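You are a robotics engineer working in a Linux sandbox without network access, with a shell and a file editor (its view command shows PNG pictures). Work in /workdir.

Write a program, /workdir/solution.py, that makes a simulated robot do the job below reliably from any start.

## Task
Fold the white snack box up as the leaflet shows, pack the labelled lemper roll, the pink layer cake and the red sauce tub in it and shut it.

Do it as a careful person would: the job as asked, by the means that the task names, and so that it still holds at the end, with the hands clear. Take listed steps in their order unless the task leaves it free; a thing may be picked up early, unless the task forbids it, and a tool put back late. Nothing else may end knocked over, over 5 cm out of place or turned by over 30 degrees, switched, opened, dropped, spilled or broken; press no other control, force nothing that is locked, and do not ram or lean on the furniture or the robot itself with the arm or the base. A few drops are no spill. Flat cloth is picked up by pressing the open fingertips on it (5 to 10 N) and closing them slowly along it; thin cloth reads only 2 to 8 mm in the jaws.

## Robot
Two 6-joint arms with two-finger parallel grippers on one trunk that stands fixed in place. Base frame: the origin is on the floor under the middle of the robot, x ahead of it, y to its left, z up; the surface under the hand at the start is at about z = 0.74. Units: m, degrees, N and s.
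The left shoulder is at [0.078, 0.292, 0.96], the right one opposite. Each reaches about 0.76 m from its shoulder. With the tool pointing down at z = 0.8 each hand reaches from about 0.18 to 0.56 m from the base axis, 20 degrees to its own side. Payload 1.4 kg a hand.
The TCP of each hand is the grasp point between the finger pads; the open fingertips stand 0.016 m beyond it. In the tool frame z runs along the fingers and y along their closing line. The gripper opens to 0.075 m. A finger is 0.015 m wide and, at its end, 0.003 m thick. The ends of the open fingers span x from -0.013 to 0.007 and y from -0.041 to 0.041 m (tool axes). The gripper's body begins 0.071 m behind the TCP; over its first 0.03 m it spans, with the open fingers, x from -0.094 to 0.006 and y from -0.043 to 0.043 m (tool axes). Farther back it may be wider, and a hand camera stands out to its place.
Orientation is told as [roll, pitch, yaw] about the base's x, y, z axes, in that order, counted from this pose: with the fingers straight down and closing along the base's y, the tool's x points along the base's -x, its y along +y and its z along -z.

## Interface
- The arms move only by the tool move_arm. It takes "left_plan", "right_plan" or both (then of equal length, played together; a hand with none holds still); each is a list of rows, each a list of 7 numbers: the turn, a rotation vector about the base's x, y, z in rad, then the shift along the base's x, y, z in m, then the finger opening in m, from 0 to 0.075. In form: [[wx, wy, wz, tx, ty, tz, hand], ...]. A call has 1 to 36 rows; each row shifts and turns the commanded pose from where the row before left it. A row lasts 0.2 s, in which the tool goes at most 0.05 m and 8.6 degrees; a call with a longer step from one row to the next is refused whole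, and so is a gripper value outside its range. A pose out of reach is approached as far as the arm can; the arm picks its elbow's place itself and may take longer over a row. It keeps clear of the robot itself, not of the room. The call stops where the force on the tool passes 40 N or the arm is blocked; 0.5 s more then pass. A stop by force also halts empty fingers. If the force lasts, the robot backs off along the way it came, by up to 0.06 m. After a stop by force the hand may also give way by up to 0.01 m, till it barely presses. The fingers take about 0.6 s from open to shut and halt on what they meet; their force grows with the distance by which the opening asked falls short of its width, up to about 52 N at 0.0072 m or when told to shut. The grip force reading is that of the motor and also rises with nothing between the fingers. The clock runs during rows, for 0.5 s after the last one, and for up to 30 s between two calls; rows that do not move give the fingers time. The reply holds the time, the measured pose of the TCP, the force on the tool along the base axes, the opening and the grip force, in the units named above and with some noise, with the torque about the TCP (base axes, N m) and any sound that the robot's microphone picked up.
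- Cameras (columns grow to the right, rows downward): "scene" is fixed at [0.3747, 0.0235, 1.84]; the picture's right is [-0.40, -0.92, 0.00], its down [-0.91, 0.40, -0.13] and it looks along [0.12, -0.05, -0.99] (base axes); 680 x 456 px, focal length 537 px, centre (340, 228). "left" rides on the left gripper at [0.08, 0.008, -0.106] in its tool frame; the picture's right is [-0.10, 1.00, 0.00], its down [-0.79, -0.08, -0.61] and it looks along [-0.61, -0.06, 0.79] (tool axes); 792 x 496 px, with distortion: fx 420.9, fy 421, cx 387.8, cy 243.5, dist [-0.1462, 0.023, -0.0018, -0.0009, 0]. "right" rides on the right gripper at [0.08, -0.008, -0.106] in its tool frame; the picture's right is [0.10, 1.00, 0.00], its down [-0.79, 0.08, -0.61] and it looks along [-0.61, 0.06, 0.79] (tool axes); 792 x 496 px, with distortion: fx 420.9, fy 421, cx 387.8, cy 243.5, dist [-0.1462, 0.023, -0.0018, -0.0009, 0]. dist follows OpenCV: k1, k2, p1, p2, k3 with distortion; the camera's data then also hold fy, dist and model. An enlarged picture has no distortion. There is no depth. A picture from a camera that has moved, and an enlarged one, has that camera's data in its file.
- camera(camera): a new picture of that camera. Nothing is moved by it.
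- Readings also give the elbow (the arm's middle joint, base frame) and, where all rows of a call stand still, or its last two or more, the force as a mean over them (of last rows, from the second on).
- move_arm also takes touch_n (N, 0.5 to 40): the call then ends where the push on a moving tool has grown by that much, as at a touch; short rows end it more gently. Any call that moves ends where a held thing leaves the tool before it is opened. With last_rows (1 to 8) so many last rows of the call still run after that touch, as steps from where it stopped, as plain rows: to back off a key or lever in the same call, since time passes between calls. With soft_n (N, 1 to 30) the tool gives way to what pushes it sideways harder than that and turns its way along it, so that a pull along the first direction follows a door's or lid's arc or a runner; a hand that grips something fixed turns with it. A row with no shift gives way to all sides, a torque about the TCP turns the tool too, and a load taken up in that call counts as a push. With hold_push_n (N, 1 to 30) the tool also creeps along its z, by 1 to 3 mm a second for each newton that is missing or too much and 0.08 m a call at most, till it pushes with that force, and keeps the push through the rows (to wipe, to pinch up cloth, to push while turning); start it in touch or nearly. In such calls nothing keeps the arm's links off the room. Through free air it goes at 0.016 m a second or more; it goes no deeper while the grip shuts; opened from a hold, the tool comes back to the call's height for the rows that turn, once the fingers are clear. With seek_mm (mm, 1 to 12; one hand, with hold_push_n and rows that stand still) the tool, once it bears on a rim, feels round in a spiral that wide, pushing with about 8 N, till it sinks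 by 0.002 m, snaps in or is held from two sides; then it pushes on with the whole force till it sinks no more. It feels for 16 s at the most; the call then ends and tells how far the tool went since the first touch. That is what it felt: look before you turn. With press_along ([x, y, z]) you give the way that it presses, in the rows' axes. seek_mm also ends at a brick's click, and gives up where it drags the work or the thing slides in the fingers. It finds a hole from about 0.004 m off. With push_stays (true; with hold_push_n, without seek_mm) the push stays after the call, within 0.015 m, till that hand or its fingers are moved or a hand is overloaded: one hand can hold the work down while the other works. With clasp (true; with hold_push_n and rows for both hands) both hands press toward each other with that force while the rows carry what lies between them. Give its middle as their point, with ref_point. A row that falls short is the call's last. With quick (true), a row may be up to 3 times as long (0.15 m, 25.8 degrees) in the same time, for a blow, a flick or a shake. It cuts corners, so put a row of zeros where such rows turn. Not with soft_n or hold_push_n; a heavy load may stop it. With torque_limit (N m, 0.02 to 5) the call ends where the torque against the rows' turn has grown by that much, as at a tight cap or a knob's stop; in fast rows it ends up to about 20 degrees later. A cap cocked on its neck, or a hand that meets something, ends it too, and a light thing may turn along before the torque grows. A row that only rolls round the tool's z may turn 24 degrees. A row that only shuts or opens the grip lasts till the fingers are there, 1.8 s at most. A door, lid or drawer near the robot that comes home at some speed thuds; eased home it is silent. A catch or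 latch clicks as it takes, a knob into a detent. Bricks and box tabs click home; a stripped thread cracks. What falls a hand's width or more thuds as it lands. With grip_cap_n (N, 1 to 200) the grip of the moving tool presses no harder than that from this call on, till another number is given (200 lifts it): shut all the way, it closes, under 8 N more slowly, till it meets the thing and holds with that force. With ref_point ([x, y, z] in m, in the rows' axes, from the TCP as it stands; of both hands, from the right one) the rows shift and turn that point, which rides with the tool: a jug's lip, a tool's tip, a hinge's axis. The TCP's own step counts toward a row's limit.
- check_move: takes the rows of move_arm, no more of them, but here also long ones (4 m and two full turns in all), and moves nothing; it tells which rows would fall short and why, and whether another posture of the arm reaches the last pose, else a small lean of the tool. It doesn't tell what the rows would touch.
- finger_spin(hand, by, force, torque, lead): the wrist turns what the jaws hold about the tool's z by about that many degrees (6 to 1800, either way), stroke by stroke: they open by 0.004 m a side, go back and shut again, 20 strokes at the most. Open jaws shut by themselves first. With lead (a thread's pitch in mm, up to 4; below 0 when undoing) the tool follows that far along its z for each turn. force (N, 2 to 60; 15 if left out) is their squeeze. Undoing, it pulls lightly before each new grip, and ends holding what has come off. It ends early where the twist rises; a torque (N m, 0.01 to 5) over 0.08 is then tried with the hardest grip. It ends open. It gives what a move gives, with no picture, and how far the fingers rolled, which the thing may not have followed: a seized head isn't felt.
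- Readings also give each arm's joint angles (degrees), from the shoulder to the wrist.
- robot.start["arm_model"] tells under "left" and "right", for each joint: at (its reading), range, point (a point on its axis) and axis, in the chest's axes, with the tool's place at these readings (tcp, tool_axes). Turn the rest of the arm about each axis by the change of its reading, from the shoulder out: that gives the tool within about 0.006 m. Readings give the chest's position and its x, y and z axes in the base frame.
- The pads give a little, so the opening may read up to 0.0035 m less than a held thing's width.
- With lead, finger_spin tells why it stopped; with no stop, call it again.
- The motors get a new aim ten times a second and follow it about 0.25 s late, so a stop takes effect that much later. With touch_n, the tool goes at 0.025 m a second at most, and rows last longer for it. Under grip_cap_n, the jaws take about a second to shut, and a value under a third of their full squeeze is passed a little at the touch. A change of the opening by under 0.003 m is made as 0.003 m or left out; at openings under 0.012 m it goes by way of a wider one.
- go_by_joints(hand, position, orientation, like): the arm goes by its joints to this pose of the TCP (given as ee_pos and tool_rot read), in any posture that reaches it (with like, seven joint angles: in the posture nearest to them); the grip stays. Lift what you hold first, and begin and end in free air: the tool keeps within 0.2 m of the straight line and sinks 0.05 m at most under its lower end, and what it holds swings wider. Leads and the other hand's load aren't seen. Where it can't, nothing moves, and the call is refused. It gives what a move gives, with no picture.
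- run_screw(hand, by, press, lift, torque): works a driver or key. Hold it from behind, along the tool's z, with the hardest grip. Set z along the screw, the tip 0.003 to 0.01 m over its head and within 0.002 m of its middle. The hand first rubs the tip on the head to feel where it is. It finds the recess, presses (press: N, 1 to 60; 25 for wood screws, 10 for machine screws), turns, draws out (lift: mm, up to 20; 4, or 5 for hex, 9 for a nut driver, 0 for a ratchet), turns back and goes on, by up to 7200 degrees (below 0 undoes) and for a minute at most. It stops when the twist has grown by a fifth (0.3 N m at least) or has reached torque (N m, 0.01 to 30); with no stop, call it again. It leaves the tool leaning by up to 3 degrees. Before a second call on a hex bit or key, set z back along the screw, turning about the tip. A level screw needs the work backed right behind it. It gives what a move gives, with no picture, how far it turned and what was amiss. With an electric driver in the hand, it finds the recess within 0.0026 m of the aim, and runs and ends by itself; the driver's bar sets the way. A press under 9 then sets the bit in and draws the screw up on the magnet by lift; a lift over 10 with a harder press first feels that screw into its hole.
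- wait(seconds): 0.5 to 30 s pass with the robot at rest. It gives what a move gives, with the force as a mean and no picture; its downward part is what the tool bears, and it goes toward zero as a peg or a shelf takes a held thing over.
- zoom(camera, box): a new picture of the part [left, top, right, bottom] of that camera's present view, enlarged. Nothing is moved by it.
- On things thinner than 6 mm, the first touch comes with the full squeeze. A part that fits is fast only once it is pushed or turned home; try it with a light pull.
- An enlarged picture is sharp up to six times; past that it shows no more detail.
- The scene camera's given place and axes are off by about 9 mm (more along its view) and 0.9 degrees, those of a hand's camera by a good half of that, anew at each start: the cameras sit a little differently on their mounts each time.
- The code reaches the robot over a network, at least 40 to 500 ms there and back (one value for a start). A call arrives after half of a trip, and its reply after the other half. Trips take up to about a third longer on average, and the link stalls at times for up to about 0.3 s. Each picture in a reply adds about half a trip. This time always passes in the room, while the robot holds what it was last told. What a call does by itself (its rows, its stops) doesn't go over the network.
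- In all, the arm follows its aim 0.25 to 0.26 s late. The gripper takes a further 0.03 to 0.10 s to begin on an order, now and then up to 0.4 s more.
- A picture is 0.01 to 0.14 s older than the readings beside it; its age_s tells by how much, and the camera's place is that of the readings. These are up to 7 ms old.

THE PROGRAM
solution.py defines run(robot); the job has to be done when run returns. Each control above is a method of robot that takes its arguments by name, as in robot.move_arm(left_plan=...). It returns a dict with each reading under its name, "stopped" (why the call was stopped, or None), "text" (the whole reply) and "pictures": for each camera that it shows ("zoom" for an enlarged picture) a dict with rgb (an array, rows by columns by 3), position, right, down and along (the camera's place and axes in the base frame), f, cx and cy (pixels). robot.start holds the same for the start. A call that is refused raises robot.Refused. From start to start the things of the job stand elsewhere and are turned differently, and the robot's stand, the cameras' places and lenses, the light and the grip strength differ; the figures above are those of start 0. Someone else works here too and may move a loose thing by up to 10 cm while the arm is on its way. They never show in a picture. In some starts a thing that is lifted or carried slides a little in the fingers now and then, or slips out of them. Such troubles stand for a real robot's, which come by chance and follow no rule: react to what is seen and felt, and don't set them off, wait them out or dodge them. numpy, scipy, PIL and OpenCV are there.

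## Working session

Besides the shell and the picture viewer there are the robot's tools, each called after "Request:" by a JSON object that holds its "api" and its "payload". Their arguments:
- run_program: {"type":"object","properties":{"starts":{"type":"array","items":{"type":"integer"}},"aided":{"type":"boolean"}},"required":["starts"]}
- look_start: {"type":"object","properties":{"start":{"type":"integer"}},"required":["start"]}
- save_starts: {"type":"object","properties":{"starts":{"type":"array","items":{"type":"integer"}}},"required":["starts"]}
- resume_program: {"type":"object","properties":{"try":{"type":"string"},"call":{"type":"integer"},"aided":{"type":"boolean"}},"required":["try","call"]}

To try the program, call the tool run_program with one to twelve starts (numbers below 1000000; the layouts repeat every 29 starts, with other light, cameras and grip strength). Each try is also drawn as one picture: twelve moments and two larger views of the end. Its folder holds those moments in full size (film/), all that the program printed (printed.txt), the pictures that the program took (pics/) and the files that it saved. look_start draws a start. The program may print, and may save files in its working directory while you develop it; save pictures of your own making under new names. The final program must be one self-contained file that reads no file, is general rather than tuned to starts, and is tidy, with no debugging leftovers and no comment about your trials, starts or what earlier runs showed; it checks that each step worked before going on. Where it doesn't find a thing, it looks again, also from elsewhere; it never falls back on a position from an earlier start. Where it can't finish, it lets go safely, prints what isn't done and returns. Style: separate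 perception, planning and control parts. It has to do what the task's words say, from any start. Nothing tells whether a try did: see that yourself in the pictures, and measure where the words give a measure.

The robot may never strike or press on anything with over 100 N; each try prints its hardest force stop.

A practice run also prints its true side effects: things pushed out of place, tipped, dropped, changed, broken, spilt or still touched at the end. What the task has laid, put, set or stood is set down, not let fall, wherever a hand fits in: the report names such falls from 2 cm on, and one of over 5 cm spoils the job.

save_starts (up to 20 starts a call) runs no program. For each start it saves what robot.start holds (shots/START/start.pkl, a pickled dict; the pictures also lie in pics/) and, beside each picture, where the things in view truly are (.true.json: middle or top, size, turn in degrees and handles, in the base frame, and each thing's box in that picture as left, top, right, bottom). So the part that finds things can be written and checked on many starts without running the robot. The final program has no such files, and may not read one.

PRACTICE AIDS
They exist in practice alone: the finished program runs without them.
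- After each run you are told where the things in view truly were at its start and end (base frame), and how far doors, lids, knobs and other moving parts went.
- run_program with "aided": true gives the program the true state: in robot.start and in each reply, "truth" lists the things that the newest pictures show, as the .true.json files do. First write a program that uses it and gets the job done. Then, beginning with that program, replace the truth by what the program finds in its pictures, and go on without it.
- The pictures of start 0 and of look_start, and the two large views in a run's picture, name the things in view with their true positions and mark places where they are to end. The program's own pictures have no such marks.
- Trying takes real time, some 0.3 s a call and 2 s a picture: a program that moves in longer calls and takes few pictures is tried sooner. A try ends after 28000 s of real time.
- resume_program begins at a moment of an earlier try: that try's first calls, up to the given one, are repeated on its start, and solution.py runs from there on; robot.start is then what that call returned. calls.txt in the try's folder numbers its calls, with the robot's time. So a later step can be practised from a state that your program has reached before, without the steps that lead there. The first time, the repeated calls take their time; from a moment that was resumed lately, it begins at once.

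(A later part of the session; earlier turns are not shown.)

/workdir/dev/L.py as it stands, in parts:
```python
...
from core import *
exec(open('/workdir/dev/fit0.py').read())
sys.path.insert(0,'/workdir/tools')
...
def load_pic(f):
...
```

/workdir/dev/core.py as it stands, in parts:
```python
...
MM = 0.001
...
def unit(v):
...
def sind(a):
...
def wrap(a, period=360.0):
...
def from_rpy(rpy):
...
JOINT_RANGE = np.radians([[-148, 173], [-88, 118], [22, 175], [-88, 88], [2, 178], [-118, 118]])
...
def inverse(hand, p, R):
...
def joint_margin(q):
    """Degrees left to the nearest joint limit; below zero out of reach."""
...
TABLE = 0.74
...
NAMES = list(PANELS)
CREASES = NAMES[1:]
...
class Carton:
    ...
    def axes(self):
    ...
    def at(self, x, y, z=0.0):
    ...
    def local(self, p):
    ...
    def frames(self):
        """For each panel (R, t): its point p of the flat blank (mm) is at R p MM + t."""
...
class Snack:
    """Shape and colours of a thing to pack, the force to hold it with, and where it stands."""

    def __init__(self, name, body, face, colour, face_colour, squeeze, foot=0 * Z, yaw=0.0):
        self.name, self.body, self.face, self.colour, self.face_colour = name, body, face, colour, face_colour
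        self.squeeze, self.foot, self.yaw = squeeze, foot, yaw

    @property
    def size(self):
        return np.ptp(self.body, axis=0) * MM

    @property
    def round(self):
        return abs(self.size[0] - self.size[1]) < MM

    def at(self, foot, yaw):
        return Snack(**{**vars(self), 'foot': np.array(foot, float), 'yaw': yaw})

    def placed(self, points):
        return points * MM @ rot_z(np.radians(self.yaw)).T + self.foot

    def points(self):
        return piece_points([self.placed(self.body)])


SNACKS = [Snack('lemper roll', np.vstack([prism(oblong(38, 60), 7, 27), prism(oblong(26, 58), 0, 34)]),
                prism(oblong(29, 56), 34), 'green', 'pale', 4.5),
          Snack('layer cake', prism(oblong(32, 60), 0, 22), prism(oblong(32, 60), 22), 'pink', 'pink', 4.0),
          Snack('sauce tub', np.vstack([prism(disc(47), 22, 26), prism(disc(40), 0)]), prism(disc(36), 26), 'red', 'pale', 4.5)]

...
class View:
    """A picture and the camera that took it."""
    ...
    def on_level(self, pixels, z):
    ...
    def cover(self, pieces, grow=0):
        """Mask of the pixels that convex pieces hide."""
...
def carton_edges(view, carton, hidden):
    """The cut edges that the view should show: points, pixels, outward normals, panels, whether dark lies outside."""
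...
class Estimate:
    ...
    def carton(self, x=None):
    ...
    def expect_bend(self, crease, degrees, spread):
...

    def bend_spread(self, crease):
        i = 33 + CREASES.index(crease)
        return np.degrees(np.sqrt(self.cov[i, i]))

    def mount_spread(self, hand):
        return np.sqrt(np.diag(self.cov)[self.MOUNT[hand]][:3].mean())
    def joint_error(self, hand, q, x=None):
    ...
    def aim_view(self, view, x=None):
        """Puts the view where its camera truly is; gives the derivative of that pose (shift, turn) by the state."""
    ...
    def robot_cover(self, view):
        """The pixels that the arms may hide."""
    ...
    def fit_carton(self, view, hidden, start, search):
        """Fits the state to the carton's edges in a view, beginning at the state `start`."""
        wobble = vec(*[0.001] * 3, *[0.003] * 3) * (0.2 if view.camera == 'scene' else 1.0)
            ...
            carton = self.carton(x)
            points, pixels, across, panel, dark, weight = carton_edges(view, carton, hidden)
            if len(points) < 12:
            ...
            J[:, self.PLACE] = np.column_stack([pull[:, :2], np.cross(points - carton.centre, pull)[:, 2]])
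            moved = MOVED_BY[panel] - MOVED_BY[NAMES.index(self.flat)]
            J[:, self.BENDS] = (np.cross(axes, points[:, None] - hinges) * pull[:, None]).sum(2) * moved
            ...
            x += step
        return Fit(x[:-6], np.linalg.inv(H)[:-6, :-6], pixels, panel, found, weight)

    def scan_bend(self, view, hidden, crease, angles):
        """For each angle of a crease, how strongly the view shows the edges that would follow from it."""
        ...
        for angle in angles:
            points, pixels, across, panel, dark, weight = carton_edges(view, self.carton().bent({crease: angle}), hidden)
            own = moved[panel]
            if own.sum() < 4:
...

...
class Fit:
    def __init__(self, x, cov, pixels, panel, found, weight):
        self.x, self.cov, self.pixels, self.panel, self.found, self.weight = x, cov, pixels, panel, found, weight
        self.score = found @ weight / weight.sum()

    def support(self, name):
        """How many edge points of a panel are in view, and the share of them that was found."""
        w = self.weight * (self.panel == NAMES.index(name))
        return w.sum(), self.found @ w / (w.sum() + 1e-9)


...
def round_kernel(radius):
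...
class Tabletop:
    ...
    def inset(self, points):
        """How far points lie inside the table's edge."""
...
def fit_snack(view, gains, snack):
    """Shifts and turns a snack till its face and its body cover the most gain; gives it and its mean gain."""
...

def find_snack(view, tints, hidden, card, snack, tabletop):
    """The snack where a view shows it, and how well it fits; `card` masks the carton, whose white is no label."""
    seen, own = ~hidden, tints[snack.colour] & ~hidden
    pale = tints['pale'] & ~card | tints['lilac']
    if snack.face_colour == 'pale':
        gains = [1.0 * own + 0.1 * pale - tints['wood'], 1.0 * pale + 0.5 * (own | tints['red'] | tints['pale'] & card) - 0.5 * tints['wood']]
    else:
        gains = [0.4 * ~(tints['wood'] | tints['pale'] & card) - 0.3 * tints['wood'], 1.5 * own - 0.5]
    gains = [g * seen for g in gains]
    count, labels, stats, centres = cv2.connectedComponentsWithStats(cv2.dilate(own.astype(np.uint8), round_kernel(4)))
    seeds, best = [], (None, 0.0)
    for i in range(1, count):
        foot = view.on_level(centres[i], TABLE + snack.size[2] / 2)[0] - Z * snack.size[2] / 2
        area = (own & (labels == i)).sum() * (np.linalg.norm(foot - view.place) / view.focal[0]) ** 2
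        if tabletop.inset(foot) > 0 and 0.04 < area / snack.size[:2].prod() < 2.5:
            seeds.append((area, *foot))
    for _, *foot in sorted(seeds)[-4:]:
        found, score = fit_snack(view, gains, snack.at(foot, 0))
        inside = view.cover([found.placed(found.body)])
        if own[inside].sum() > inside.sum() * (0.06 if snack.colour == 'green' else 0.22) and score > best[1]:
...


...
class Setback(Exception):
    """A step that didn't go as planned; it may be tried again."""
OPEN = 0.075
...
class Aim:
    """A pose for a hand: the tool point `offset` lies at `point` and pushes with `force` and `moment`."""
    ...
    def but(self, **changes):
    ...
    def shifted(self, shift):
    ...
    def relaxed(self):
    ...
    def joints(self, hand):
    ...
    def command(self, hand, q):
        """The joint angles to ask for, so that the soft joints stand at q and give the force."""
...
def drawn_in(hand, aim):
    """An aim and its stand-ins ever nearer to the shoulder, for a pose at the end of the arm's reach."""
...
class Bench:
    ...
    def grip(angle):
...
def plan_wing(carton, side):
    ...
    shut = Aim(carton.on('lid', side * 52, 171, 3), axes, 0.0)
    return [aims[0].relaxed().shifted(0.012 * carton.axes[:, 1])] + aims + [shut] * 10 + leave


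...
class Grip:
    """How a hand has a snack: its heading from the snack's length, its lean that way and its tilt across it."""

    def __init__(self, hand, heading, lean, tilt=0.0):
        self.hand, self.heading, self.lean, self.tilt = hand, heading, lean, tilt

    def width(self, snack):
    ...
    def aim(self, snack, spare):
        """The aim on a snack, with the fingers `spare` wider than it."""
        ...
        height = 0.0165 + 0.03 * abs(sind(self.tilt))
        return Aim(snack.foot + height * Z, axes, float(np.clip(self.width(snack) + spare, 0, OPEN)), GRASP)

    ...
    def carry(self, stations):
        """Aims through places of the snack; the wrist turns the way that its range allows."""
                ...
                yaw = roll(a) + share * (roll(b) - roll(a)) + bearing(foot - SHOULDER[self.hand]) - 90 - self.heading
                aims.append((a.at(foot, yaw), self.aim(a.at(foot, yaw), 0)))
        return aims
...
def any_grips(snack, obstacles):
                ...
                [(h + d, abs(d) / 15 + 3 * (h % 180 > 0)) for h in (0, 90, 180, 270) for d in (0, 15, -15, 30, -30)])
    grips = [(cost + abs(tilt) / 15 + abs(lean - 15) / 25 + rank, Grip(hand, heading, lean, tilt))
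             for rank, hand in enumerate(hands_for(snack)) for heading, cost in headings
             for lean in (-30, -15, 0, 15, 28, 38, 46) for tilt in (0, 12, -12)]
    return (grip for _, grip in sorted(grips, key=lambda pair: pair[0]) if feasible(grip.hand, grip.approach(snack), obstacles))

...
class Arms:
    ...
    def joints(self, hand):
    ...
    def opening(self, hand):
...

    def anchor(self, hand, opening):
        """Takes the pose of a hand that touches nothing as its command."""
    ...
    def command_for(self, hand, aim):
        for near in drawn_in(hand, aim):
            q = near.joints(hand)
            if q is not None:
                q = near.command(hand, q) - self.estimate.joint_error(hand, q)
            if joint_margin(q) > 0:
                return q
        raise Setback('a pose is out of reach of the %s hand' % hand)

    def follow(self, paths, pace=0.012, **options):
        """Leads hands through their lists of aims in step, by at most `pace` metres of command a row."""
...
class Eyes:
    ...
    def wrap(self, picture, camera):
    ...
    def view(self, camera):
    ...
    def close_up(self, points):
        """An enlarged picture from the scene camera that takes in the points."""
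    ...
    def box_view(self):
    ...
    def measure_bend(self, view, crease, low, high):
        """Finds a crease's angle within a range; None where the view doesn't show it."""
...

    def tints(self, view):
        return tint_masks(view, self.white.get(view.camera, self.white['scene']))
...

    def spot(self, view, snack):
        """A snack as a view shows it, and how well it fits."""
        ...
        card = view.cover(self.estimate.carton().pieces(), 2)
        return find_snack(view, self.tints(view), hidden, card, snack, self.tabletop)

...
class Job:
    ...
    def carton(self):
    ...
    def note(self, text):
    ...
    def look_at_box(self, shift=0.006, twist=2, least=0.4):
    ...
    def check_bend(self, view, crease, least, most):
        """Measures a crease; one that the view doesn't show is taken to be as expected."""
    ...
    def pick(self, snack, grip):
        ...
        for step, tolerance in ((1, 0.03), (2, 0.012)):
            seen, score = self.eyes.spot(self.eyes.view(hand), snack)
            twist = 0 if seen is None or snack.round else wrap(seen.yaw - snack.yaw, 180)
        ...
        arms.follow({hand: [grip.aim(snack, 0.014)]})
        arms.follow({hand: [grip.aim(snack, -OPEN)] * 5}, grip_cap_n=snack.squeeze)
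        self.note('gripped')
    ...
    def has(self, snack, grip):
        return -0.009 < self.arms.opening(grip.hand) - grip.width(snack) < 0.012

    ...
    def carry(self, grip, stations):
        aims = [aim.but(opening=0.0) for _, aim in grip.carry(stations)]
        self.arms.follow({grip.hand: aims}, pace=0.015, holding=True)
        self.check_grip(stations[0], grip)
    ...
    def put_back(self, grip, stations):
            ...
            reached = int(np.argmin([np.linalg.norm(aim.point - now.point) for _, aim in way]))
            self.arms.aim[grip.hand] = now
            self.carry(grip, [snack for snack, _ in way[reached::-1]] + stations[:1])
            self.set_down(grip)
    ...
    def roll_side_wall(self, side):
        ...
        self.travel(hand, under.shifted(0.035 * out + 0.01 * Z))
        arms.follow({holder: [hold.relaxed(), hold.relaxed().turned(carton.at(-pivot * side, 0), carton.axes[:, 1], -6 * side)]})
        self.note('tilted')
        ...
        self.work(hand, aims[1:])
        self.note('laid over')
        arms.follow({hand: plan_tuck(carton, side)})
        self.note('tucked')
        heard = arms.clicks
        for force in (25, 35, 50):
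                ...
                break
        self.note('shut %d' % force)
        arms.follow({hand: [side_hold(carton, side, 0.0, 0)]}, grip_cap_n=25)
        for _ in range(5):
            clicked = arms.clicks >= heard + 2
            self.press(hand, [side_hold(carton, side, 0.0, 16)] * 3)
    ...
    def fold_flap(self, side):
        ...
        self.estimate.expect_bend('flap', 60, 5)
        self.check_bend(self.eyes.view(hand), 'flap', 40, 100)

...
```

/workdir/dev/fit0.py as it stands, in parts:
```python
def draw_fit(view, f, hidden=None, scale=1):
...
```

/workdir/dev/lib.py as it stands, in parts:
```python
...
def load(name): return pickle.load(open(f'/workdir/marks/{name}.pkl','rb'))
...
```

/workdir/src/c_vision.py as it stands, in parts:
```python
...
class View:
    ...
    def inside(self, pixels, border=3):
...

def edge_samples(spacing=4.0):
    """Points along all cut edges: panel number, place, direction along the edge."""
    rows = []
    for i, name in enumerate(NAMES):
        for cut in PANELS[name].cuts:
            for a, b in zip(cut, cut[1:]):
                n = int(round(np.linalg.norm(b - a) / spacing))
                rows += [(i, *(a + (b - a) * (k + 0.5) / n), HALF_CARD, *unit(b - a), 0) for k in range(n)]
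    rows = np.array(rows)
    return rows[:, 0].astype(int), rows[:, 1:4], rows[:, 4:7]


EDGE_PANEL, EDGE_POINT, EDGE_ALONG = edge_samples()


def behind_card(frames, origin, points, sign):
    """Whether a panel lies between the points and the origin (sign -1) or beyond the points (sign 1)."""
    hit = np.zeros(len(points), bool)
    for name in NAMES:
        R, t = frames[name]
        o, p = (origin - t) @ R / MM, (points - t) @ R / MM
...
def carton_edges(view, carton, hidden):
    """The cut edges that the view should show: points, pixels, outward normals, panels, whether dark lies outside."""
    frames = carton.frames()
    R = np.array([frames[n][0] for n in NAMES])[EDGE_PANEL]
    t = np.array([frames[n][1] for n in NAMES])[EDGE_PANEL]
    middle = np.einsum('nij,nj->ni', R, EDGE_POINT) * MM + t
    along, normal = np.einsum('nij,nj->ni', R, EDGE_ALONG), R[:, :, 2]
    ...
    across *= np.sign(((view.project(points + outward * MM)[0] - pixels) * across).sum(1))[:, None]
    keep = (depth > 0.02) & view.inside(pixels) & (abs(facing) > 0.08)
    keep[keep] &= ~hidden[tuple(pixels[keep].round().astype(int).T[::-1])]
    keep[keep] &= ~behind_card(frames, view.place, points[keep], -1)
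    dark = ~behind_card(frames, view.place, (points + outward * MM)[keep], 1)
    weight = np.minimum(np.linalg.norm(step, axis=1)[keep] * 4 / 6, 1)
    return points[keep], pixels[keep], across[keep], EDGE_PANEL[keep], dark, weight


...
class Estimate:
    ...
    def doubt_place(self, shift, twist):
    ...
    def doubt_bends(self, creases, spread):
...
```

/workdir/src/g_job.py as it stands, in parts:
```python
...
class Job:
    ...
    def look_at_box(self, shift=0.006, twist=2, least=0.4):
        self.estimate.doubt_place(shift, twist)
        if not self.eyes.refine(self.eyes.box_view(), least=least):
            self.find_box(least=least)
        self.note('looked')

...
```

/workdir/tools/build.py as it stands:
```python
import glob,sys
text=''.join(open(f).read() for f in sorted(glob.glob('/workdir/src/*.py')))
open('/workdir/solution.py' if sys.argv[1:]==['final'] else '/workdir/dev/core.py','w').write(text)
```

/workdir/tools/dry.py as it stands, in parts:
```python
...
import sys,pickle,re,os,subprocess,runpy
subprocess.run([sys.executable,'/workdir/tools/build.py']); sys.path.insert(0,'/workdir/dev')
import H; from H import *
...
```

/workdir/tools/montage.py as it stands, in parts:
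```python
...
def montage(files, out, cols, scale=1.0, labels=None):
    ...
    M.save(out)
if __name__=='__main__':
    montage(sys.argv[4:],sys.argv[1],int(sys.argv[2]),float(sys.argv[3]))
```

```bash
cd /workdir; grep -h "measured" runs/077_*/log.txt | sed 's/.*measured //; s/ [lr](.*//; s/ box.*//' | sort | awk '{k=$1; sub(/.*=/,"",$4); a[k]=a[k]" "$2"/"$4} END{for(k in a) print k,a[k]}'; rm -f view/a.png; python3 tools/montage.py view/a.png 2 0.7 runs/077_start54/fit63.jpg runs/077_start54/fit64.jpg runs/077_start54/fit65.jpg runs/077_start54/fit67.jpg; cat dev/fit0.py
```

```text
lid  86.0/91.0 88.0/91.0 88.0/91.0 90.0/91.0 92.0/91.0 92.0/91.1
fe+  91.0/90.6 91.3/90.9 91.3/90.9 91.4/91.0 91.5/90.8 91.5/91.1 91.6/91.2 91.9/91.3 92.1/91.3 92.1/91.6
w+  106./93.2 25.0/27.1 90.7/90.0 93.1/90.8 94.6/92.0 95.4/91.6 95.8/89.9
fe-  91.2/90.7 91.5/91.0 91.6/91.0 91.6/91.2 91.7/91.1 91.7/91.3 91.7/91.3 91.9/91.4 92.0/91.1 92.0/91.2
w-  91.1/91.6 91.5/92.4 92.1/91.2 92.8/91.5 93.6/90.3 95.3/93.4
be+  65.0/88.1 82.7/83.5 83.9/85.1 84.2/84.6 84.9/85.0 85.0/88.7 85.2/85.1 85.3/85.3 86.1/86.2 87.3/87.2
flap  60.2/58.7 60.6/60.8 62.8/62.4 63.9/61.5 64.1/65.0 82.4/61.1
one  / / / / / / /
be-  84.7/84.7 85.9/86.1 86.4/86.2 86.5/86.2 87.4/86.9 88.3/88.0 88.5/88.5 89.4/89.1 89.8/84.2 None/82.4
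def draw_fit(view, f, hidden=None, scale=1):
    im = cv2.resize(view.rgb, None, fx=scale, fy=scale, interpolation=cv2.INTER_CUBIC).copy()
    if hidden is not None:
        cs,_=cv2.findContours(hidden.astype(np.uint8),cv2.RETR_LIST,cv2.CHAIN_APPROX_NONE)
        cv2.drawContours(im,[c*scale for c in cs],-1,(0,160,255),1)
    if f is not None:
        for p, g in zip(f.pixels, f.found):
            cv2.circle(im, tuple((((p + 0.5) * scale - 0.5) * 16).round().astype(int)), 20, (0, 220, 0) if g > 0.4 else (255, 0, 0), -1, cv2.LINE_AA, 4)
    return im
def view_of(pic,cam,r):
    return View(pic,cam,{h:inverse(h,np.array(r[h+'_ee_pos']),from_rpy(r[h+'_tool_rot'])) for h in HANDS},{h:r[h+'_opening'] for h in HANDS})
def between(A,B,t): return Carton(A.centre+(B.centre-A.centre)*t,A.yaw+wrap(B.yaw-A.yaw)*t,{k:v+(B.bends[k]-v)*t for k,v in A.bends.items()},A.flat)
```

View /workdir/view/a.png

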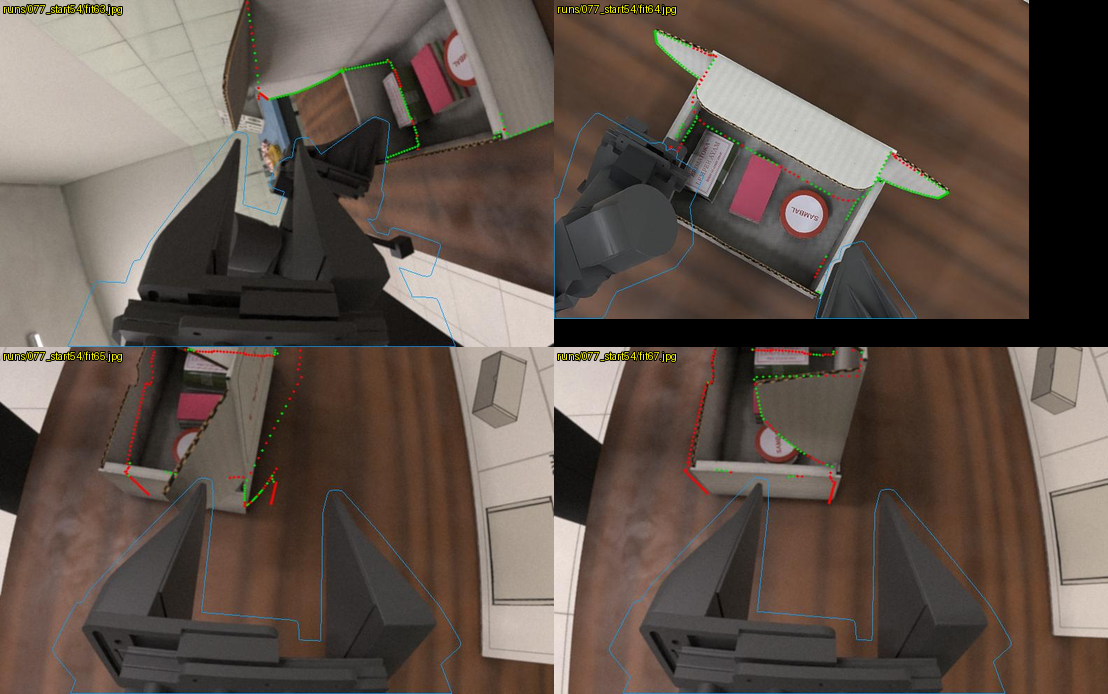

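```bash
cd /workdir; cp -r src /tmp/src077; cat > tools/replay.py <<'EOF'
"""first look after marks, offline"""
import sys; sys.path.insert(0,'/workdir/dev')
from L import *
import os
def picture_after(d,n):
    calls=[l.split() for l in open(d+'/calls.txt')]; shots=[int(c[0]) for c in calls if c[0].isdigit() and c[-1] in('camera','zoom')]
    files=sorted(glob.glob(d+'/pics/*.png'))[3:]; assert len(files)==len(shots),(len(files),len(shots))
    return files[shots.index(n+1)] if n+1 in shots else None
def cases(runs,marks):
    for d in sorted(sum([glob.glob('/workdir/runs/%s*'%r) for r in runs],[])):
        for k in marks:
            if os.path.exists('%s/%d.pkl'%(d,k)):
                m=pickle.load(open('%s/%d.pkl'%(d,k),'rb')); f=picture_after(d,m['n'])
                if f and 'zoom' in f: yield d[-11:],k,m,m['J'].eyes.wrap(load_pic(f),'scene')
if __name__=='__main__':
    res={}; ims=[]
    for name,k,m,v in cases(sys.argv[1].split(','),[int(a) for a in sys.argv[2].split(',')]):
        J=m['J']; E=J.estimate; out={}
        J.eyes.box_view=lambda:v; J.find_box=lambda **k:None; fits=[]; acc=E.accept; E.accept=lambda f:(fits.append(f),acc(f))
        J.look_at_box(least=0); C=E.carton(); f=fits[0]; t=m['true']
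        e=[*C.local(np.array(m['box']['centre']))[:2],wrap(m['box']['yaw']-C.yaw),C.bends['back']+C.bends['lid']-t['back']-t['lid']]
        res.setdefault(k,[]).append((name,f.score,f.weight.sum(),*e))
        if name[-2:] in sys.argv[3:]: ims.append(draw_fit(v,f,E.robot_cover(v)))
    for k,r in res.items(): print(k,' '.join('%s:%.2f/%+.0f'%(x[0][-2:],x[1],x[6]) for x in r))
    pickle.dump(res,open('/tmp/replay.pkl','wb'))
    if ims: montage(ims,'/workdir/view/a.png',3,0.6)
EOF
time python3 tools/replay.py 076,077 7,8,10,13,14,15,16; cp /tmp/replay.pkl /tmp/replay0.pkl
```

```text
7 40:0.82/+0 41:0.83/+1 42:0.82/+0 43:0.83/+0 44:0.84/+0 45:0.80/+0 46:0.78/+0 47:0.83/-0 48:0.83/+0 50:0.83/+0 30:0.81/-0 32:0.83/+0 37:0.79/+0 49:0.82/+0 51:0.83/+1 52:0.85/+1 54:0.84/+1 55:0.83/+0 56:0.83/+1 57:0.84/+1
10 40:0.71/+0 41:0.67/+0 42:0.82/+0 43:0.66/-0 44:0.65/+0 45:0.76/-0 46:0.77/+0 47:0.65/-0 48:0.67/-0 50:0.72/-0 32:0.69/-0 37:0.80/-1 49:0.61/+0 51:0.72/-0 52:0.75/+0 54:0.65/-0 55:0.76/+0 56:0.68/+0 57:0.74/+0
13 40:0.58/+1 41:0.48/+1 43:0.50/+1 46:0.61/+1 47:0.46/+1 48:0.48/+1 50:0.66/+1 32:0.48/+1 37:0.68/+2 49:0.43/+1 51:0.54/+1 54:0.44/+1 55:0.75/+0 56:0.44/+2 57:0.51/+1
14 40:0.70/-8 41:0.69/-2 43:0.75/+0 46:0.69/-7 47:0.74/+1 48:0.63/+1 50:0.67/-2 32:0.67/-7 37:0.82/-6 51:0.74/+0 54:0.58/+1 55:0.71/-2 57:0.66/-2
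16 40:0.62/-1 41:0.50/-0 43:0.67/-1 46:0.61/-0 47:0.70/-1 48:0.64/-1 50:0.62/-2 32:0.65/-1 37:0.79/-1 51:0.71/-1 54:0.54/-1 55:0.63/-1 57:0.69/+0
real	0m5.073s
user	0m6.421s
sys	0m0.375s
```

```bash
cd /workdir; python3 - <<'EOF'
import re
p='src/c_vision.py'; s=open(p).read()
old=s[s.index('def edge_samples'):s.index('def behind_card')]
new='''def edge_samples(spacing=4.0):
    """Points along all cut edges and both sides of all creases: panel, panel across the crease, place, direction."""
    lines = [(name, name, a, b) for name in NAMES for cut in PANELS[name].cuts for a, b in zip(cut, cut[1:])]
    for name in CREASES:
        panel = PANELS[name]
        away, ends = panel.away[:2], panel.hull[abs((panel.hull - panel.crease[:2]) @ panel.away[:2]) < 0.5]
        a, b = sorted(ends, key=lambda end: end @ panel.axis[:2])
        lines += [(name, panel.parent, a - away, b - away), (panel.parent, name, b + away, a + away)]
    rows = []
    for name, beyond, a, b in lines:
        n = int(round(np.linalg.norm(b - a) / spacing))
        rows += [(NAMES.index(name), NAMES.index(beyond), *(a + (b - a) * (k + 0.5) / n), HALF_CARD, *unit(b - a), 0) for k in range(n)]
    rows = np.array(rows)
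    return rows[:, 0].astype(int), rows[:, 1].astype(int), rows[:, 2:5], rows[:, 5:8]


EDGE_PANEL, EDGE_BEYOND, EDGE_POINT, EDGE_ALONG = edge_samples()


'''
s=s.replace(old,new)
s=s.replace('''    """The cut edges that the view should show: points, pixels, outward normals, panels, whether dark lies outside."""''','''    """The edges that the view should show: points, pixels, outward normals, panels, whether dark lies outside.
    A crease counts where it is part of the carton's outline."""''')
s=s.replace('''    R = np.array([frames[n][0] for n in NAMES])[EDGE_PANEL]
    t = np.array([frames[n][1] for n in NAMES])[EDGE_PANEL]
''','''    axes = np.array([frames[n][0] for n in NAMES])
    R, t = axes[EDGE_PANEL], np.array([frames[n][1] for n in NAMES])[EDGE_PANEL]
''')
s=s.replace('''    keep = (depth > 0.02) & view.inside(pixels) & (abs(facing) > 0.08)
''','''    cut = EDGE_BEYOND == EDGE_PANEL
    outline = (facing < -0.15) & ((sight * axes[EDGE_BEYOND, :, 2]).sum(1) > 0)
    keep = (depth > 0.02) & view.inside(pixels) & np.where(cut, abs(facing) > 0.08, outline)
''')
s=s.replace('''    dark = ~behind_card(frames, view.place, (points + outward * MM)[keep], 1)
    weight = np.minimum(np.linalg.norm(step, axis=1)[keep] * 4 / 6, 1)
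    return points[keep], pixels[keep], across[keep], EDGE_PANEL[keep], dark, weight
''','''    dark = keep.copy()
    dark[keep] = ~behind_card(frames, view.place, (points + outward * np.where(cut, MM, 3 * MM)[:, None])[keep], 1)
    keep &= cut | dark
    weight = np.minimum(np.linalg.norm(step, axis=1)[keep] * 4 / 6, 1)
    return points[keep], pixels[keep], across[keep], EDGE_PANEL[keep], dark[keep], weight
''')
open(p,'w').write(s)
p='src/g_job.py'; s=open(p).read()
s=s.replace('''        self.estimate.doubt_place(shift, twist)
        if not self.eyes.refine''','''        self.estimate.doubt_place(shift, twist)
        if self.carton.bends['back'] > 45:
            self.estimate.doubt_bends(['lid', 'flap', ('wing', 1), ('wing', -1)], 1)
        if not self.eyes.refine''')
open(p,'w').write(s)
EOF
cat > /tmp/cmp.py <<'EOF'
import pickle,numpy as np
a,b=[pickle.load(open(f,'rb')) for f in('/tmp/replay0.pkl','/tmp/replay.pkl')]
for n,r in(('old',a),('new',b)):
    base={x[0]:np.array(x[3:6]) for x in a[10]}
    for k in r:
        e=np.array([np.array(x[3:6])-base[x[0]] for x in r[k] if x[0] in base]); print(n,k,'score %.2f min %.2f w %.0f'%(np.mean([x[1] for x in r[k]]),min(x[1] for x in r[k]),np.mean([x[2] for x in r[k]])),e.mean(0).round(1),e.std(0).round(1))
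EOF
python3 tools/replay.py 076,077 7,8,10,13,14,15,16; python3 /tmp/cmp.py; rm view/a.png;  python3 tools/replay.py 077 7,13,16 56 54 49 >/dev/null
```

```text
7 40:0.82/+0 41:0.83/+1 42:0.82/+0 43:0.83/+0 44:0.84/+0 45:0.81/+0 46:0.78/-0 47:0.83/-0 48:0.84/-0 50:0.84/+0 30:0.82/-0 32:0.83/+0 37:0.79/+0 49:0.83/+0 51:0.83/+1 52:0.85/+1 54:0.84/+1 55:0.83/+1 56:0.84/+1 57:0.84/+0
10 40:0.76/-0 41:0.73/-0 42:0.83/+0 43:0.71/-0 44:0.69/+0 45:0.78/-0 46:0.79/-0 47:0.73/-0 48:0.73/-0 50:0.76/-0 32:0.75/-0 37:0.82/-1 49:0.69/-0 51:0.76/-0 52:0.78/+0 54:0.71/-0 55:0.78/+0 56:0.74/+0 57:0.79/-0
13 40:0.79/+0 41:0.77/+0 43:0.71/-0 46:0.79/-0 47:0.72/-0 48:0.77/-0 50:0.75/+0 32:0.75/+0 37:0.81/+0 49:0.71/+0 51:0.74/+0 54:0.73/-0 55:0.78/+0 56:0.74/+0 57:0.80/+0
14 40:0.70/-6 41:0.68/+0 43:0.79/-0 46:0.74/-6 47:0.78/+0 48:0.76/+0 50:0.70/+0 32:0.77/-5 37:0.83/-5 51:0.76/+0 54:0.70/-0 55:0.74/+1 57:0.72/+1
16 40:0.77/-1 41:0.65/-1 43:0.73/-1 46:0.76/-1 47:0.76/-0 48:0.72/-1 50:0.69/-0 32:0.74/-1 37:0.81/-0 51:0.76/-1 54:0.65/-0 55:0.76/-0 57:0.79/+0
old 7 score 0.82 min 0.78 w 255 [-0.  -0.7  0.1] [0.6 0.5 0.4]
old 10 score 0.71 min 0.61 w 204 [0. 0. 0.] [0. 0. 0.]
old 13 score 0.54 min 0.43 w 215 [ 0.2 -2.5 -0. ] [0.6 1.3 0.5]
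old 14 score 0.69 min 0.58 w 179 [ 0.3  0.9 -0. ] [0.6 1.9 0.4]
old 16 score 0.64 min 0.50 w 160 [ 0.3 -2.1 -0.5] [0.6 2.5 0.6]
new 7 score 0.83 min 0.78 w 267 [ 0.  -0.9  0.1] [0.6 0.6 0.4]
new 10 score 0.75 min 0.69 w 274 [ 0.1 -0.9  0. ] [0.2 0.6 0. ]
new 13 score 0.76 min 0.71 w 300 [ 0.3 -0.9  0.1] [0.5 0.7 0.5]
new 14 score 0.74 min 0.68 w 260 [ 0.5 -0.5  0. ] [0.6 0.9 0.4]
new 16 score 0.74 min 0.65 w 254 [ 0.5 -0.8 -0.1] [0.7 0.7 0.5]
```

View /workdir/view/a.png

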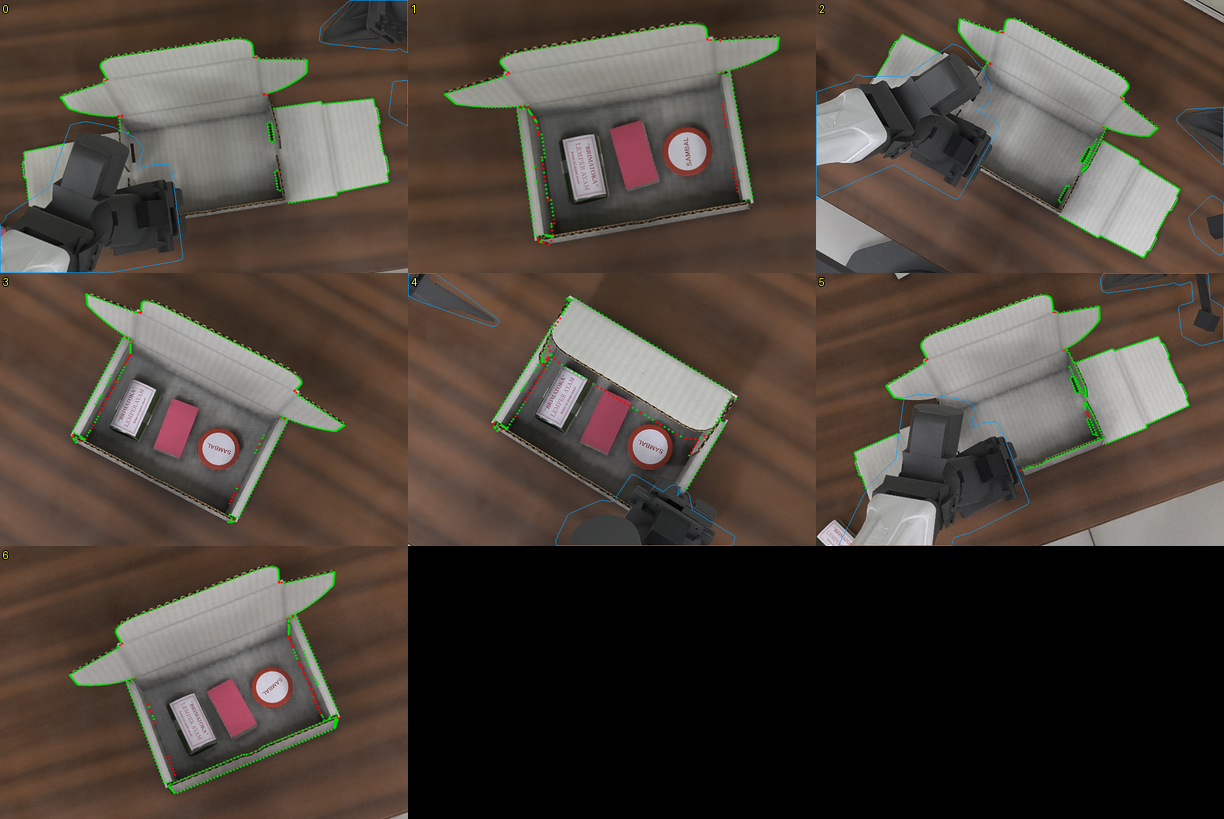

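```bash
cd /workdir; grep -ho '"name": "[a-z ]*\(roll\|cake\|tub\)"[^}]*"size": \[[^]]*\]' shots/*/pics/000_scene.true.json 2>/dev/null | sed 's/,.*"size"//' | sort | uniq -c; python3 - <<'EOF'
import json,glob,collections
c=collections.Counter()
for f in glob.glob('/workdir/shots/*/**/*scene*true.json',recursive=True):
    d=json.load(open(f)); d=d if isinstance(d,list) else d.get('things',d)
    for t in d:
        if not t['name'].startswith('white'): c[t['name'],tuple(t['size'])]+=1
print(c)
EOF
python3 - <<'EOF'
def sub(p,pairs):
    s=open(p).read()
    for a,b in pairs:
        assert s.count(a)==1,(p,a,s.count(a)); s=s.replace(a,b)
    open(p,'w').write(s)
import os; os.chdir('/workdir')
open('tools/ed.py','w').write('''def sub(p,*pairs):
    p='/workdir/src/'+[f for f in __import__('os').listdir('/workdir/src') if f.startswith(p)][0]; s=open(p).read()
    for a,b in zip(pairs[::2],pairs[1::2]):
        assert s.count(a)==1,(p,a,s.count(a)); s=s.replace(a,b)
    open(p,'w').write(s)
''')
EOF
python3 - <<'EOF'
import sys; sys.path.insert(0,'/workdir/tools')
from ed import sub
sub('b','''"""Shape and colours of a thing to pack, the force to hold it with, and where it stands."""''','''"""Shape and colours of a thing to pack, how far it may be squeezed (m), and where it stands."""''',
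"'green', 'pale', 4.5)","'green', 'pale', 0.005)","'pink', 'pink', 4.0)","'pink', 'pink', 0.003)","'red', 'pale', 4.5)]","'red', 'pale', 0.005)]")
sub('c','''"""The edges that the view should show: points, pixels, outward normals, panels, whether dark lies outside.
    A crease counts where it is part of the carton's outline."""''','''"""The edge samples that the view should show: points, pixels, outward normals, numbers, whether dark lies outside,
    weights. A crease counts where it is part of the carton's outline."""''',
"    cut = EDGE_BEYOND == EDGE_PANEL\n","","np.where(cut, abs","np.where(EDGE_CUT, abs","np.where(cut, MM","np.where(EDGE_CUT, MM","keep &= cut | dark","keep &= EDGE_CUT | dark",
"EDGE_ALONG = edge_samples()\n","EDGE_ALONG = edge_samples()\nEDGE_CUT = EDGE_BEYOND == EDGE_PANEL\n",
"across[keep], EDGE_PANEL[keep], dark","across[keep], np.flatnonzero(keep), dark",
"points, pixels, across, panel, dark, weight = carton_edges(view, carton, hidden)","points, pixels, across, sample, dark, weight = carton_edges(view, carton, hidden)",
"MOVED_BY[panel] -","MOVED_BY[EDGE_PANEL[sample]] -","pixels, panel, found, weight)\n\n    def scan_bend","pixels, found, weight)\n\n    def scan_bend",
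"points, pixels, across, panel, dark, weight = carton_edges(view, self","points, pixels, across, sample, dark, weight = carton_edges(view, self",
"own = moved[panel]","own = moved[EDGE_PANEL[sample]] & EDGE_CUT[sample]",
'''    def __init__(self, x, cov, pixels, panel, found, weight):
        self.x, self.cov, self.pixels, self.panel, self.found, self.weight = x, cov, pixels, panel, found, weight
        self.score = found @ weight / weight.sum()

    def support(self, name):
        """How many edge points of a panel are in view, and the share of them that was found."""
        w = self.weight * (self.panel == NAMES.index(name))
        return w.sum(), self.found @ w / (w.sum() + 1e-9)
''','''    """A state of the estimate with its covariance, and the share of the expected edges that it finds in a view."""

    def __init__(self, x, cov, pixels, found, weight):
        self.x, self.cov, self.pixels, self.found, self.weight = x, cov, pixels, found, weight
        self.score = found @ weight / weight.sum()
''',
'''    def bend_spread(self, crease):
        i = 33 + CREASES.index(crease)
        return np.degrees(np.sqrt(self.cov[i, i]))

''','',
'''def find_snack(view, tints, hidden, card, snack, tabletop):
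    """The snack where a view shows it, and how well it fits; `card` masks the carton, whose white is no label."""
    seen, own = ~hidden, tints[snack.colour] & ~hidden
    pale = tints['pale'] & ~card | tints['lilac']
    if snack.face_colour == 'pale':
        gains = [1.0 * own + 0.1 * pale - tints['wood'], 1.0 * pale + 0.5 * (own | tints['red'] | tints['pale'] & card) - 0.5 * tints['wood']]
    else:
        gains = [0.4 * ~(tints['wood'] | tints['pale'] & card) - 0.3 * tints['wood'], 1.5 * own - 0.5]
    gains = [g * seen for g in gains]
    count, labels, stats, centres = cv2.connectedComponentsWithStats(cv2.dilate(own.astype(np.uint8), round_kernel(4)))
    seeds, best = [], (None, 0.0)
    for i in range(1, count):
        foot = view.on_level(centres[i], TABLE + snack.size[2] / 2)[0] - Z * snack.size[2] / 2
        area = (own & (labels == i)).sum() * (np.linalg.norm(foot - view.place) / view.focal[0]) ** 2
        if tabletop.inset(foot) > 0 and 0.04 < area / snack.size[:2].prod() < 2.5:
            seeds.append((area, *foot))
    for _, *foot in sorted(seeds)[-4:]:
        found, score = fit_snack(view, gains, snack.at(foot, 0))
''','''def snack_seeds(view, own, snack, tabletop):
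    """The places of the largest patches of a snack's colour that are not too large for it."""
    count, labels, _, centres = cv2.connectedComponentsWithStats(cv2.dilate(own.astype(np.uint8), round_kernel(4)))
    seeds = []
    for i in range(1, count):
        foot = view.on_level(centres[i], TABLE + snack.size[2] / 2)[0] - Z * snack.size[2] / 2
        area = (own & (labels == i)).sum() * (np.linalg.norm(foot - view.place) / view.focal[0]) ** 2
        if tabletop.inset(foot) > 0 and 0.04 < area / snack.size[:2].prod() < 2.5:
            seeds.append((area, *foot))
    return [foot for _, *foot in sorted(seeds)[-4:]]


def find_snack(view, tints, hidden, card, snack, tabletop, in_place):
    """The snack where a view shows it, and how well it fits; `card` masks the carton, whose white is no label.
    Looked for only `in_place`, it may have its colour washed out by a highlight."""
    own, pale = tints[snack.colour] & ~hidden, tints['pale'] & ~card | tints['lilac']
    if snack.face_colour == 'pale':
        faint = own | tints['red'] | tints['pale'] & card
        gains = [1.0 * own + 0.1 * pale - tints['wood'], 1.0 * pale + 0.5 * faint - 0.5 * tints['wood']]
    else:
        own = own | pale & in_place
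        gains = [0.4 * ~(tints['wood'] | tints['pale'] & card) - 0.3 * tints['wood'], 1.2 * own + 0.3 * tints[snack.colour] - 0.5]
    gains, best = [g * ~hidden for g in gains], (None, 0.0)
    for foot in [snack.foot] if in_place else snack_seeds(view, own, snack, tabletop):
        found, score = fit_snack(view, gains, snack.at(foot, 0))
''')
sub('f','''    def spot(self, view, snack):''','''    def spot(self, view, snack, in_place=False):''','''snack, self.tabletop)''','''snack, self.tabletop, in_place)''',
'''    def tints(self, view):''','''    def shows_card(self, view, corners):
        """Whether a view shows mostly card within a patch of the table that should be bare."""
        patch = view.cover([corners]) & ~self.estimate.robot_cover(view)
        return self.tints(view)['pale'][patch].sum() > 0.6 * patch.sum() + 50

    def tints(self, view):''')
sub('d','''    """How a hand has a snack: its heading from the snack's length, its lean that way and its tilt across it."""

    def __init__(self, hand, heading, lean, tilt=0.0):
        self.hand, self.heading, self.lean, self.tilt = hand, heading, lean, tilt
''','''    """How a hand has a snack: its heading from the snack's length, its lean that way, its tilt across it,
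    and how far it stays short of the snack's middle."""

    def __init__(self, hand, heading, lean, tilt=0.0, short=0.0):
        self.hand, self.heading, self.lean, self.tilt, self.short = hand, heading, lean, tilt, short
''',"Aim(snack.foot + height * Z, axes","Aim(snack.foot + height * Z - self.short * ahead, axes",
"self.aim(a.at(foot, yaw), 0)))","self.aim(a.at(foot, yaw), -a.squeeze)))",
'''    grips = [(cost + abs(tilt) / 15 + abs(lean - 15) / 25 + rank, Grip(hand, heading, lean, tilt))
             for rank, hand in enumerate(hands_for(snack)) for heading, cost in headings
             for lean in (-30, -15, 0, 15, 28, 38, 46) for tilt in (0, 12, -12)]
''','''    postures = [(lean, tilt, 0) for lean in (-30, -15, 0, 15, 28, 38, 46) for tilt in (0, 12, -12)] + [(49, 0, s) for s in (0, 0.5, 0.85)]
    grips = [(cost + abs(tilt) / 15 + abs(lean - 15) / 25 + 5 * share + rank,
              Grip(hand, heading, lean, tilt, share * snack.size[int(abs(sind(heading)) < 0.75)] / 2))
             for rank, hand in enumerate(hands_for(snack)) for heading, cost in headings for lean, tilt, share in postures]
''',"aims[0].relaxed().shifted(0.012 * carton.axes[:, 1])] + aims + [shut]","aims[0].relaxed().shifted(0.018 * carton.axes[:, 1])] + aims + [shut]")
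sub('e','''        for near in drawn_in(hand, aim):
            q = near.joints(hand)
            if q is not None:
                q = near.command(hand, q) - self.estimate.joint_error(hand, q)
            if joint_margin(q) > 0:
                return q
        raise Setback('a pose is out of reach of the %s hand' % hand)
''','''        """The joint angles to ask for; an aim just beyond the arm's range is approached as far as may be."""
        close = []
        for near in drawn_in(hand, aim):
            q = near.joints(hand)
            if q is not None:
                q = near.command(hand, q) - self.estimate.joint_error(hand, q)
            if joint_margin(q) > 0:
                return q
            close += [q] if joint_margin(q) > -6 else []
        if not close:
            raise Setback('a pose is out of reach of the %s hand' % hand)
        return np.clip(close[0], JOINT_RANGE[:, 0] + 0.005, JOINT_RANGE[:, 1] - 0.005)
''','''    def anchor(self''','''    def grip_force(self, hand):
        return self.reading[hand + '_grip_force']

    def anchor(self''')
sub('g','self.eyes.spot(self.eyes.view(hand), snack)','self.eyes.spot(self.eyes.view(hand), snack, in_place=True)',
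"[grip.aim(snack, -OPEN)] * 5}, grip_cap_n=snack.squeeze)","[grip.aim(snack, -snack.squeeze)] * 7}, grip_cap_n=4.5)",
"        return -0.009 < self.arms.opening(grip.hand) - grip.width(snack) < 0.012","        return self.arms.grip_force(grip.hand) > 0.8 and self.arms.opening(grip.hand) < grip.width(snack) + 0.012",
'''        aims = [aim.but(opening=0.0) for _, aim in grip.carry(stations)]
        self.arms.follow({grip.hand: aims}, pace''','''        self.arms.follow({grip.hand: [aim for _, aim in grip.carry(stations)]}, pace''',
"self.arms.aim[grip.hand] = now\n","self.arms.aim[grip.hand] = now.but(opening=way[0][1].opening)\n",
"carton.axes[:, 1], -6 * side)","carton.axes[:, 1], -8 * side)",
'''        self.note('laid over')
''','''        self.note('laid over')
        if self.eyes.shows_card(self.eyes.box_view_with(flat), flat):
            raise Setback('the finger missed the edge of a side wall')
''',
'''        self.note('shut %d' % force)
''','''        self.note('shut %d' % force)
        if arms.opening(hand) < 0.005:
            raise Setback('a side wall is not between the fingers')
''',
"self.check_bend(self.eyes.view(hand), 'flap', 40, 100)","self.check_bend(self.eyes.box_view(), 'flap', 40, 100)")
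sub('g','''        if self.eyes.shows_card(self.eyes.box_view_with(flat), flat):
''','''        if self.eyes.shows_card(np.array([carton.at(side * x, y) for x in (150, 220) for y in (-45, 45)])):
''')
sub('f','''    def shows_card(self, view, corners):
        """Whether a view shows mostly card within a patch of the table that should be bare."""
''','''    def shows_card(self, corners):
        """Whether mostly card is seen within a patch of the table that should be bare."""
        view = self.close_up(corners)
''')
EOF
python3 tools/build.py; python3 /tmp/t.py | head -3
cat > /tmp/t2.py <<'EOF'
import sys; sys.path.insert(0,'/workdir/tools')
from replay import *
out=[]
for name,k,m,v in cases(['076','077'],[14]):
    J=m['J']; J.estimate.expect_bend('flap',60,5); out.append('%.0f/%.0f'%(J.eyes.measure_bend(v,'flap',0,100) or -1,m['true']['flap']))
print(out)
m=pickle.load(open('/workdir/runs/077_start32/0.pkl','rb')); J=m['J']
for f in ('047','053','060'):
    p=load_pic('/workdir/runs/077_start32/pics/%s_left.png'%f); v0=J.eyes.wrap(p,'left')
    cam=np.column_stack([p['right'],p['down'],p['along']]); p0=load_pic('/workdir/runs/077_start32/pics/000_left.png'); r=m['start']; R0=from_rpy(r['left_tool_rot']); Rc=R0.T@np.column_stack([p0['right'],p0['down'],p0['along']]); pc=(np.array(p0['position'])-r['left_ee_pos'])@R0
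    R=v0.given[1]@np.linalg.inv(Rc); u,_,vt=np.linalg.svd(R); R=u@vt; q=inverse('left',np.array(p['position'])-R@pc,R)
    v=View(p,'left',{'left':q,'right':v0.joints['right']},{'left':.069,'right':.075}); J.estimate.aim_view(v)
    s,sc=J.eyes.spot(v,J.loose['layer cake'],True); print(sc,s.foot,s.yaw,J.loose['layer cake'].foot,J.loose['layer cake'].yaw)
EOF
python3 /tmp/t2.py
```

```text
     29 "name": "labelled lemper roll": [0.038, 0.06, 0.034]
     29 "name": "pink layer cake": [0.032, 0.06, 0.022]
     29 "name": "red sauce tub": [0.047, 0.047, 0.026]
Counter({('labelled lemper roll', (0.038, 0.06, 0.034)): 29, ('pink layer cake', (0.032, 0.06, 0.022)): 29, ('red sauce tub', (0.047, 0.047, 0.026)): 29})
[0.691 0.012 0.74 ] 129.45 [ 0.457 -0.241  0.74 ] 285.8605142171999
crowd 0.04761264590411179
[('r', 165, 49, 0), ('r', 180, 49, 0), ('r', 165, 49, 0), ('l', 105, 49, 0), ('r', 150, 49, 0), ('l', 120, 49, 0), ('l', 105, 49, 0), ('l', 120, 49, 0)]
['68/60', '68/59', '61/61', '72/65', '62/61', '62/62', '68/59', '71/62', '66/65', '62/61', '62/61', '69/62', '67/59']
0.7577619414483822 [0.221 0.189 0.74 ] 36.0 [0.22  0.188 0.74 ] 220.5
0.7208057553956835 [0.22  0.188 0.74 ] 36.0 [0.22  0.188 0.74 ] 220.5
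0.7487490377213241 [0.22  0.188 0.74 ] 37.05 [0.22  0.188 0.74 ] 220.5
```

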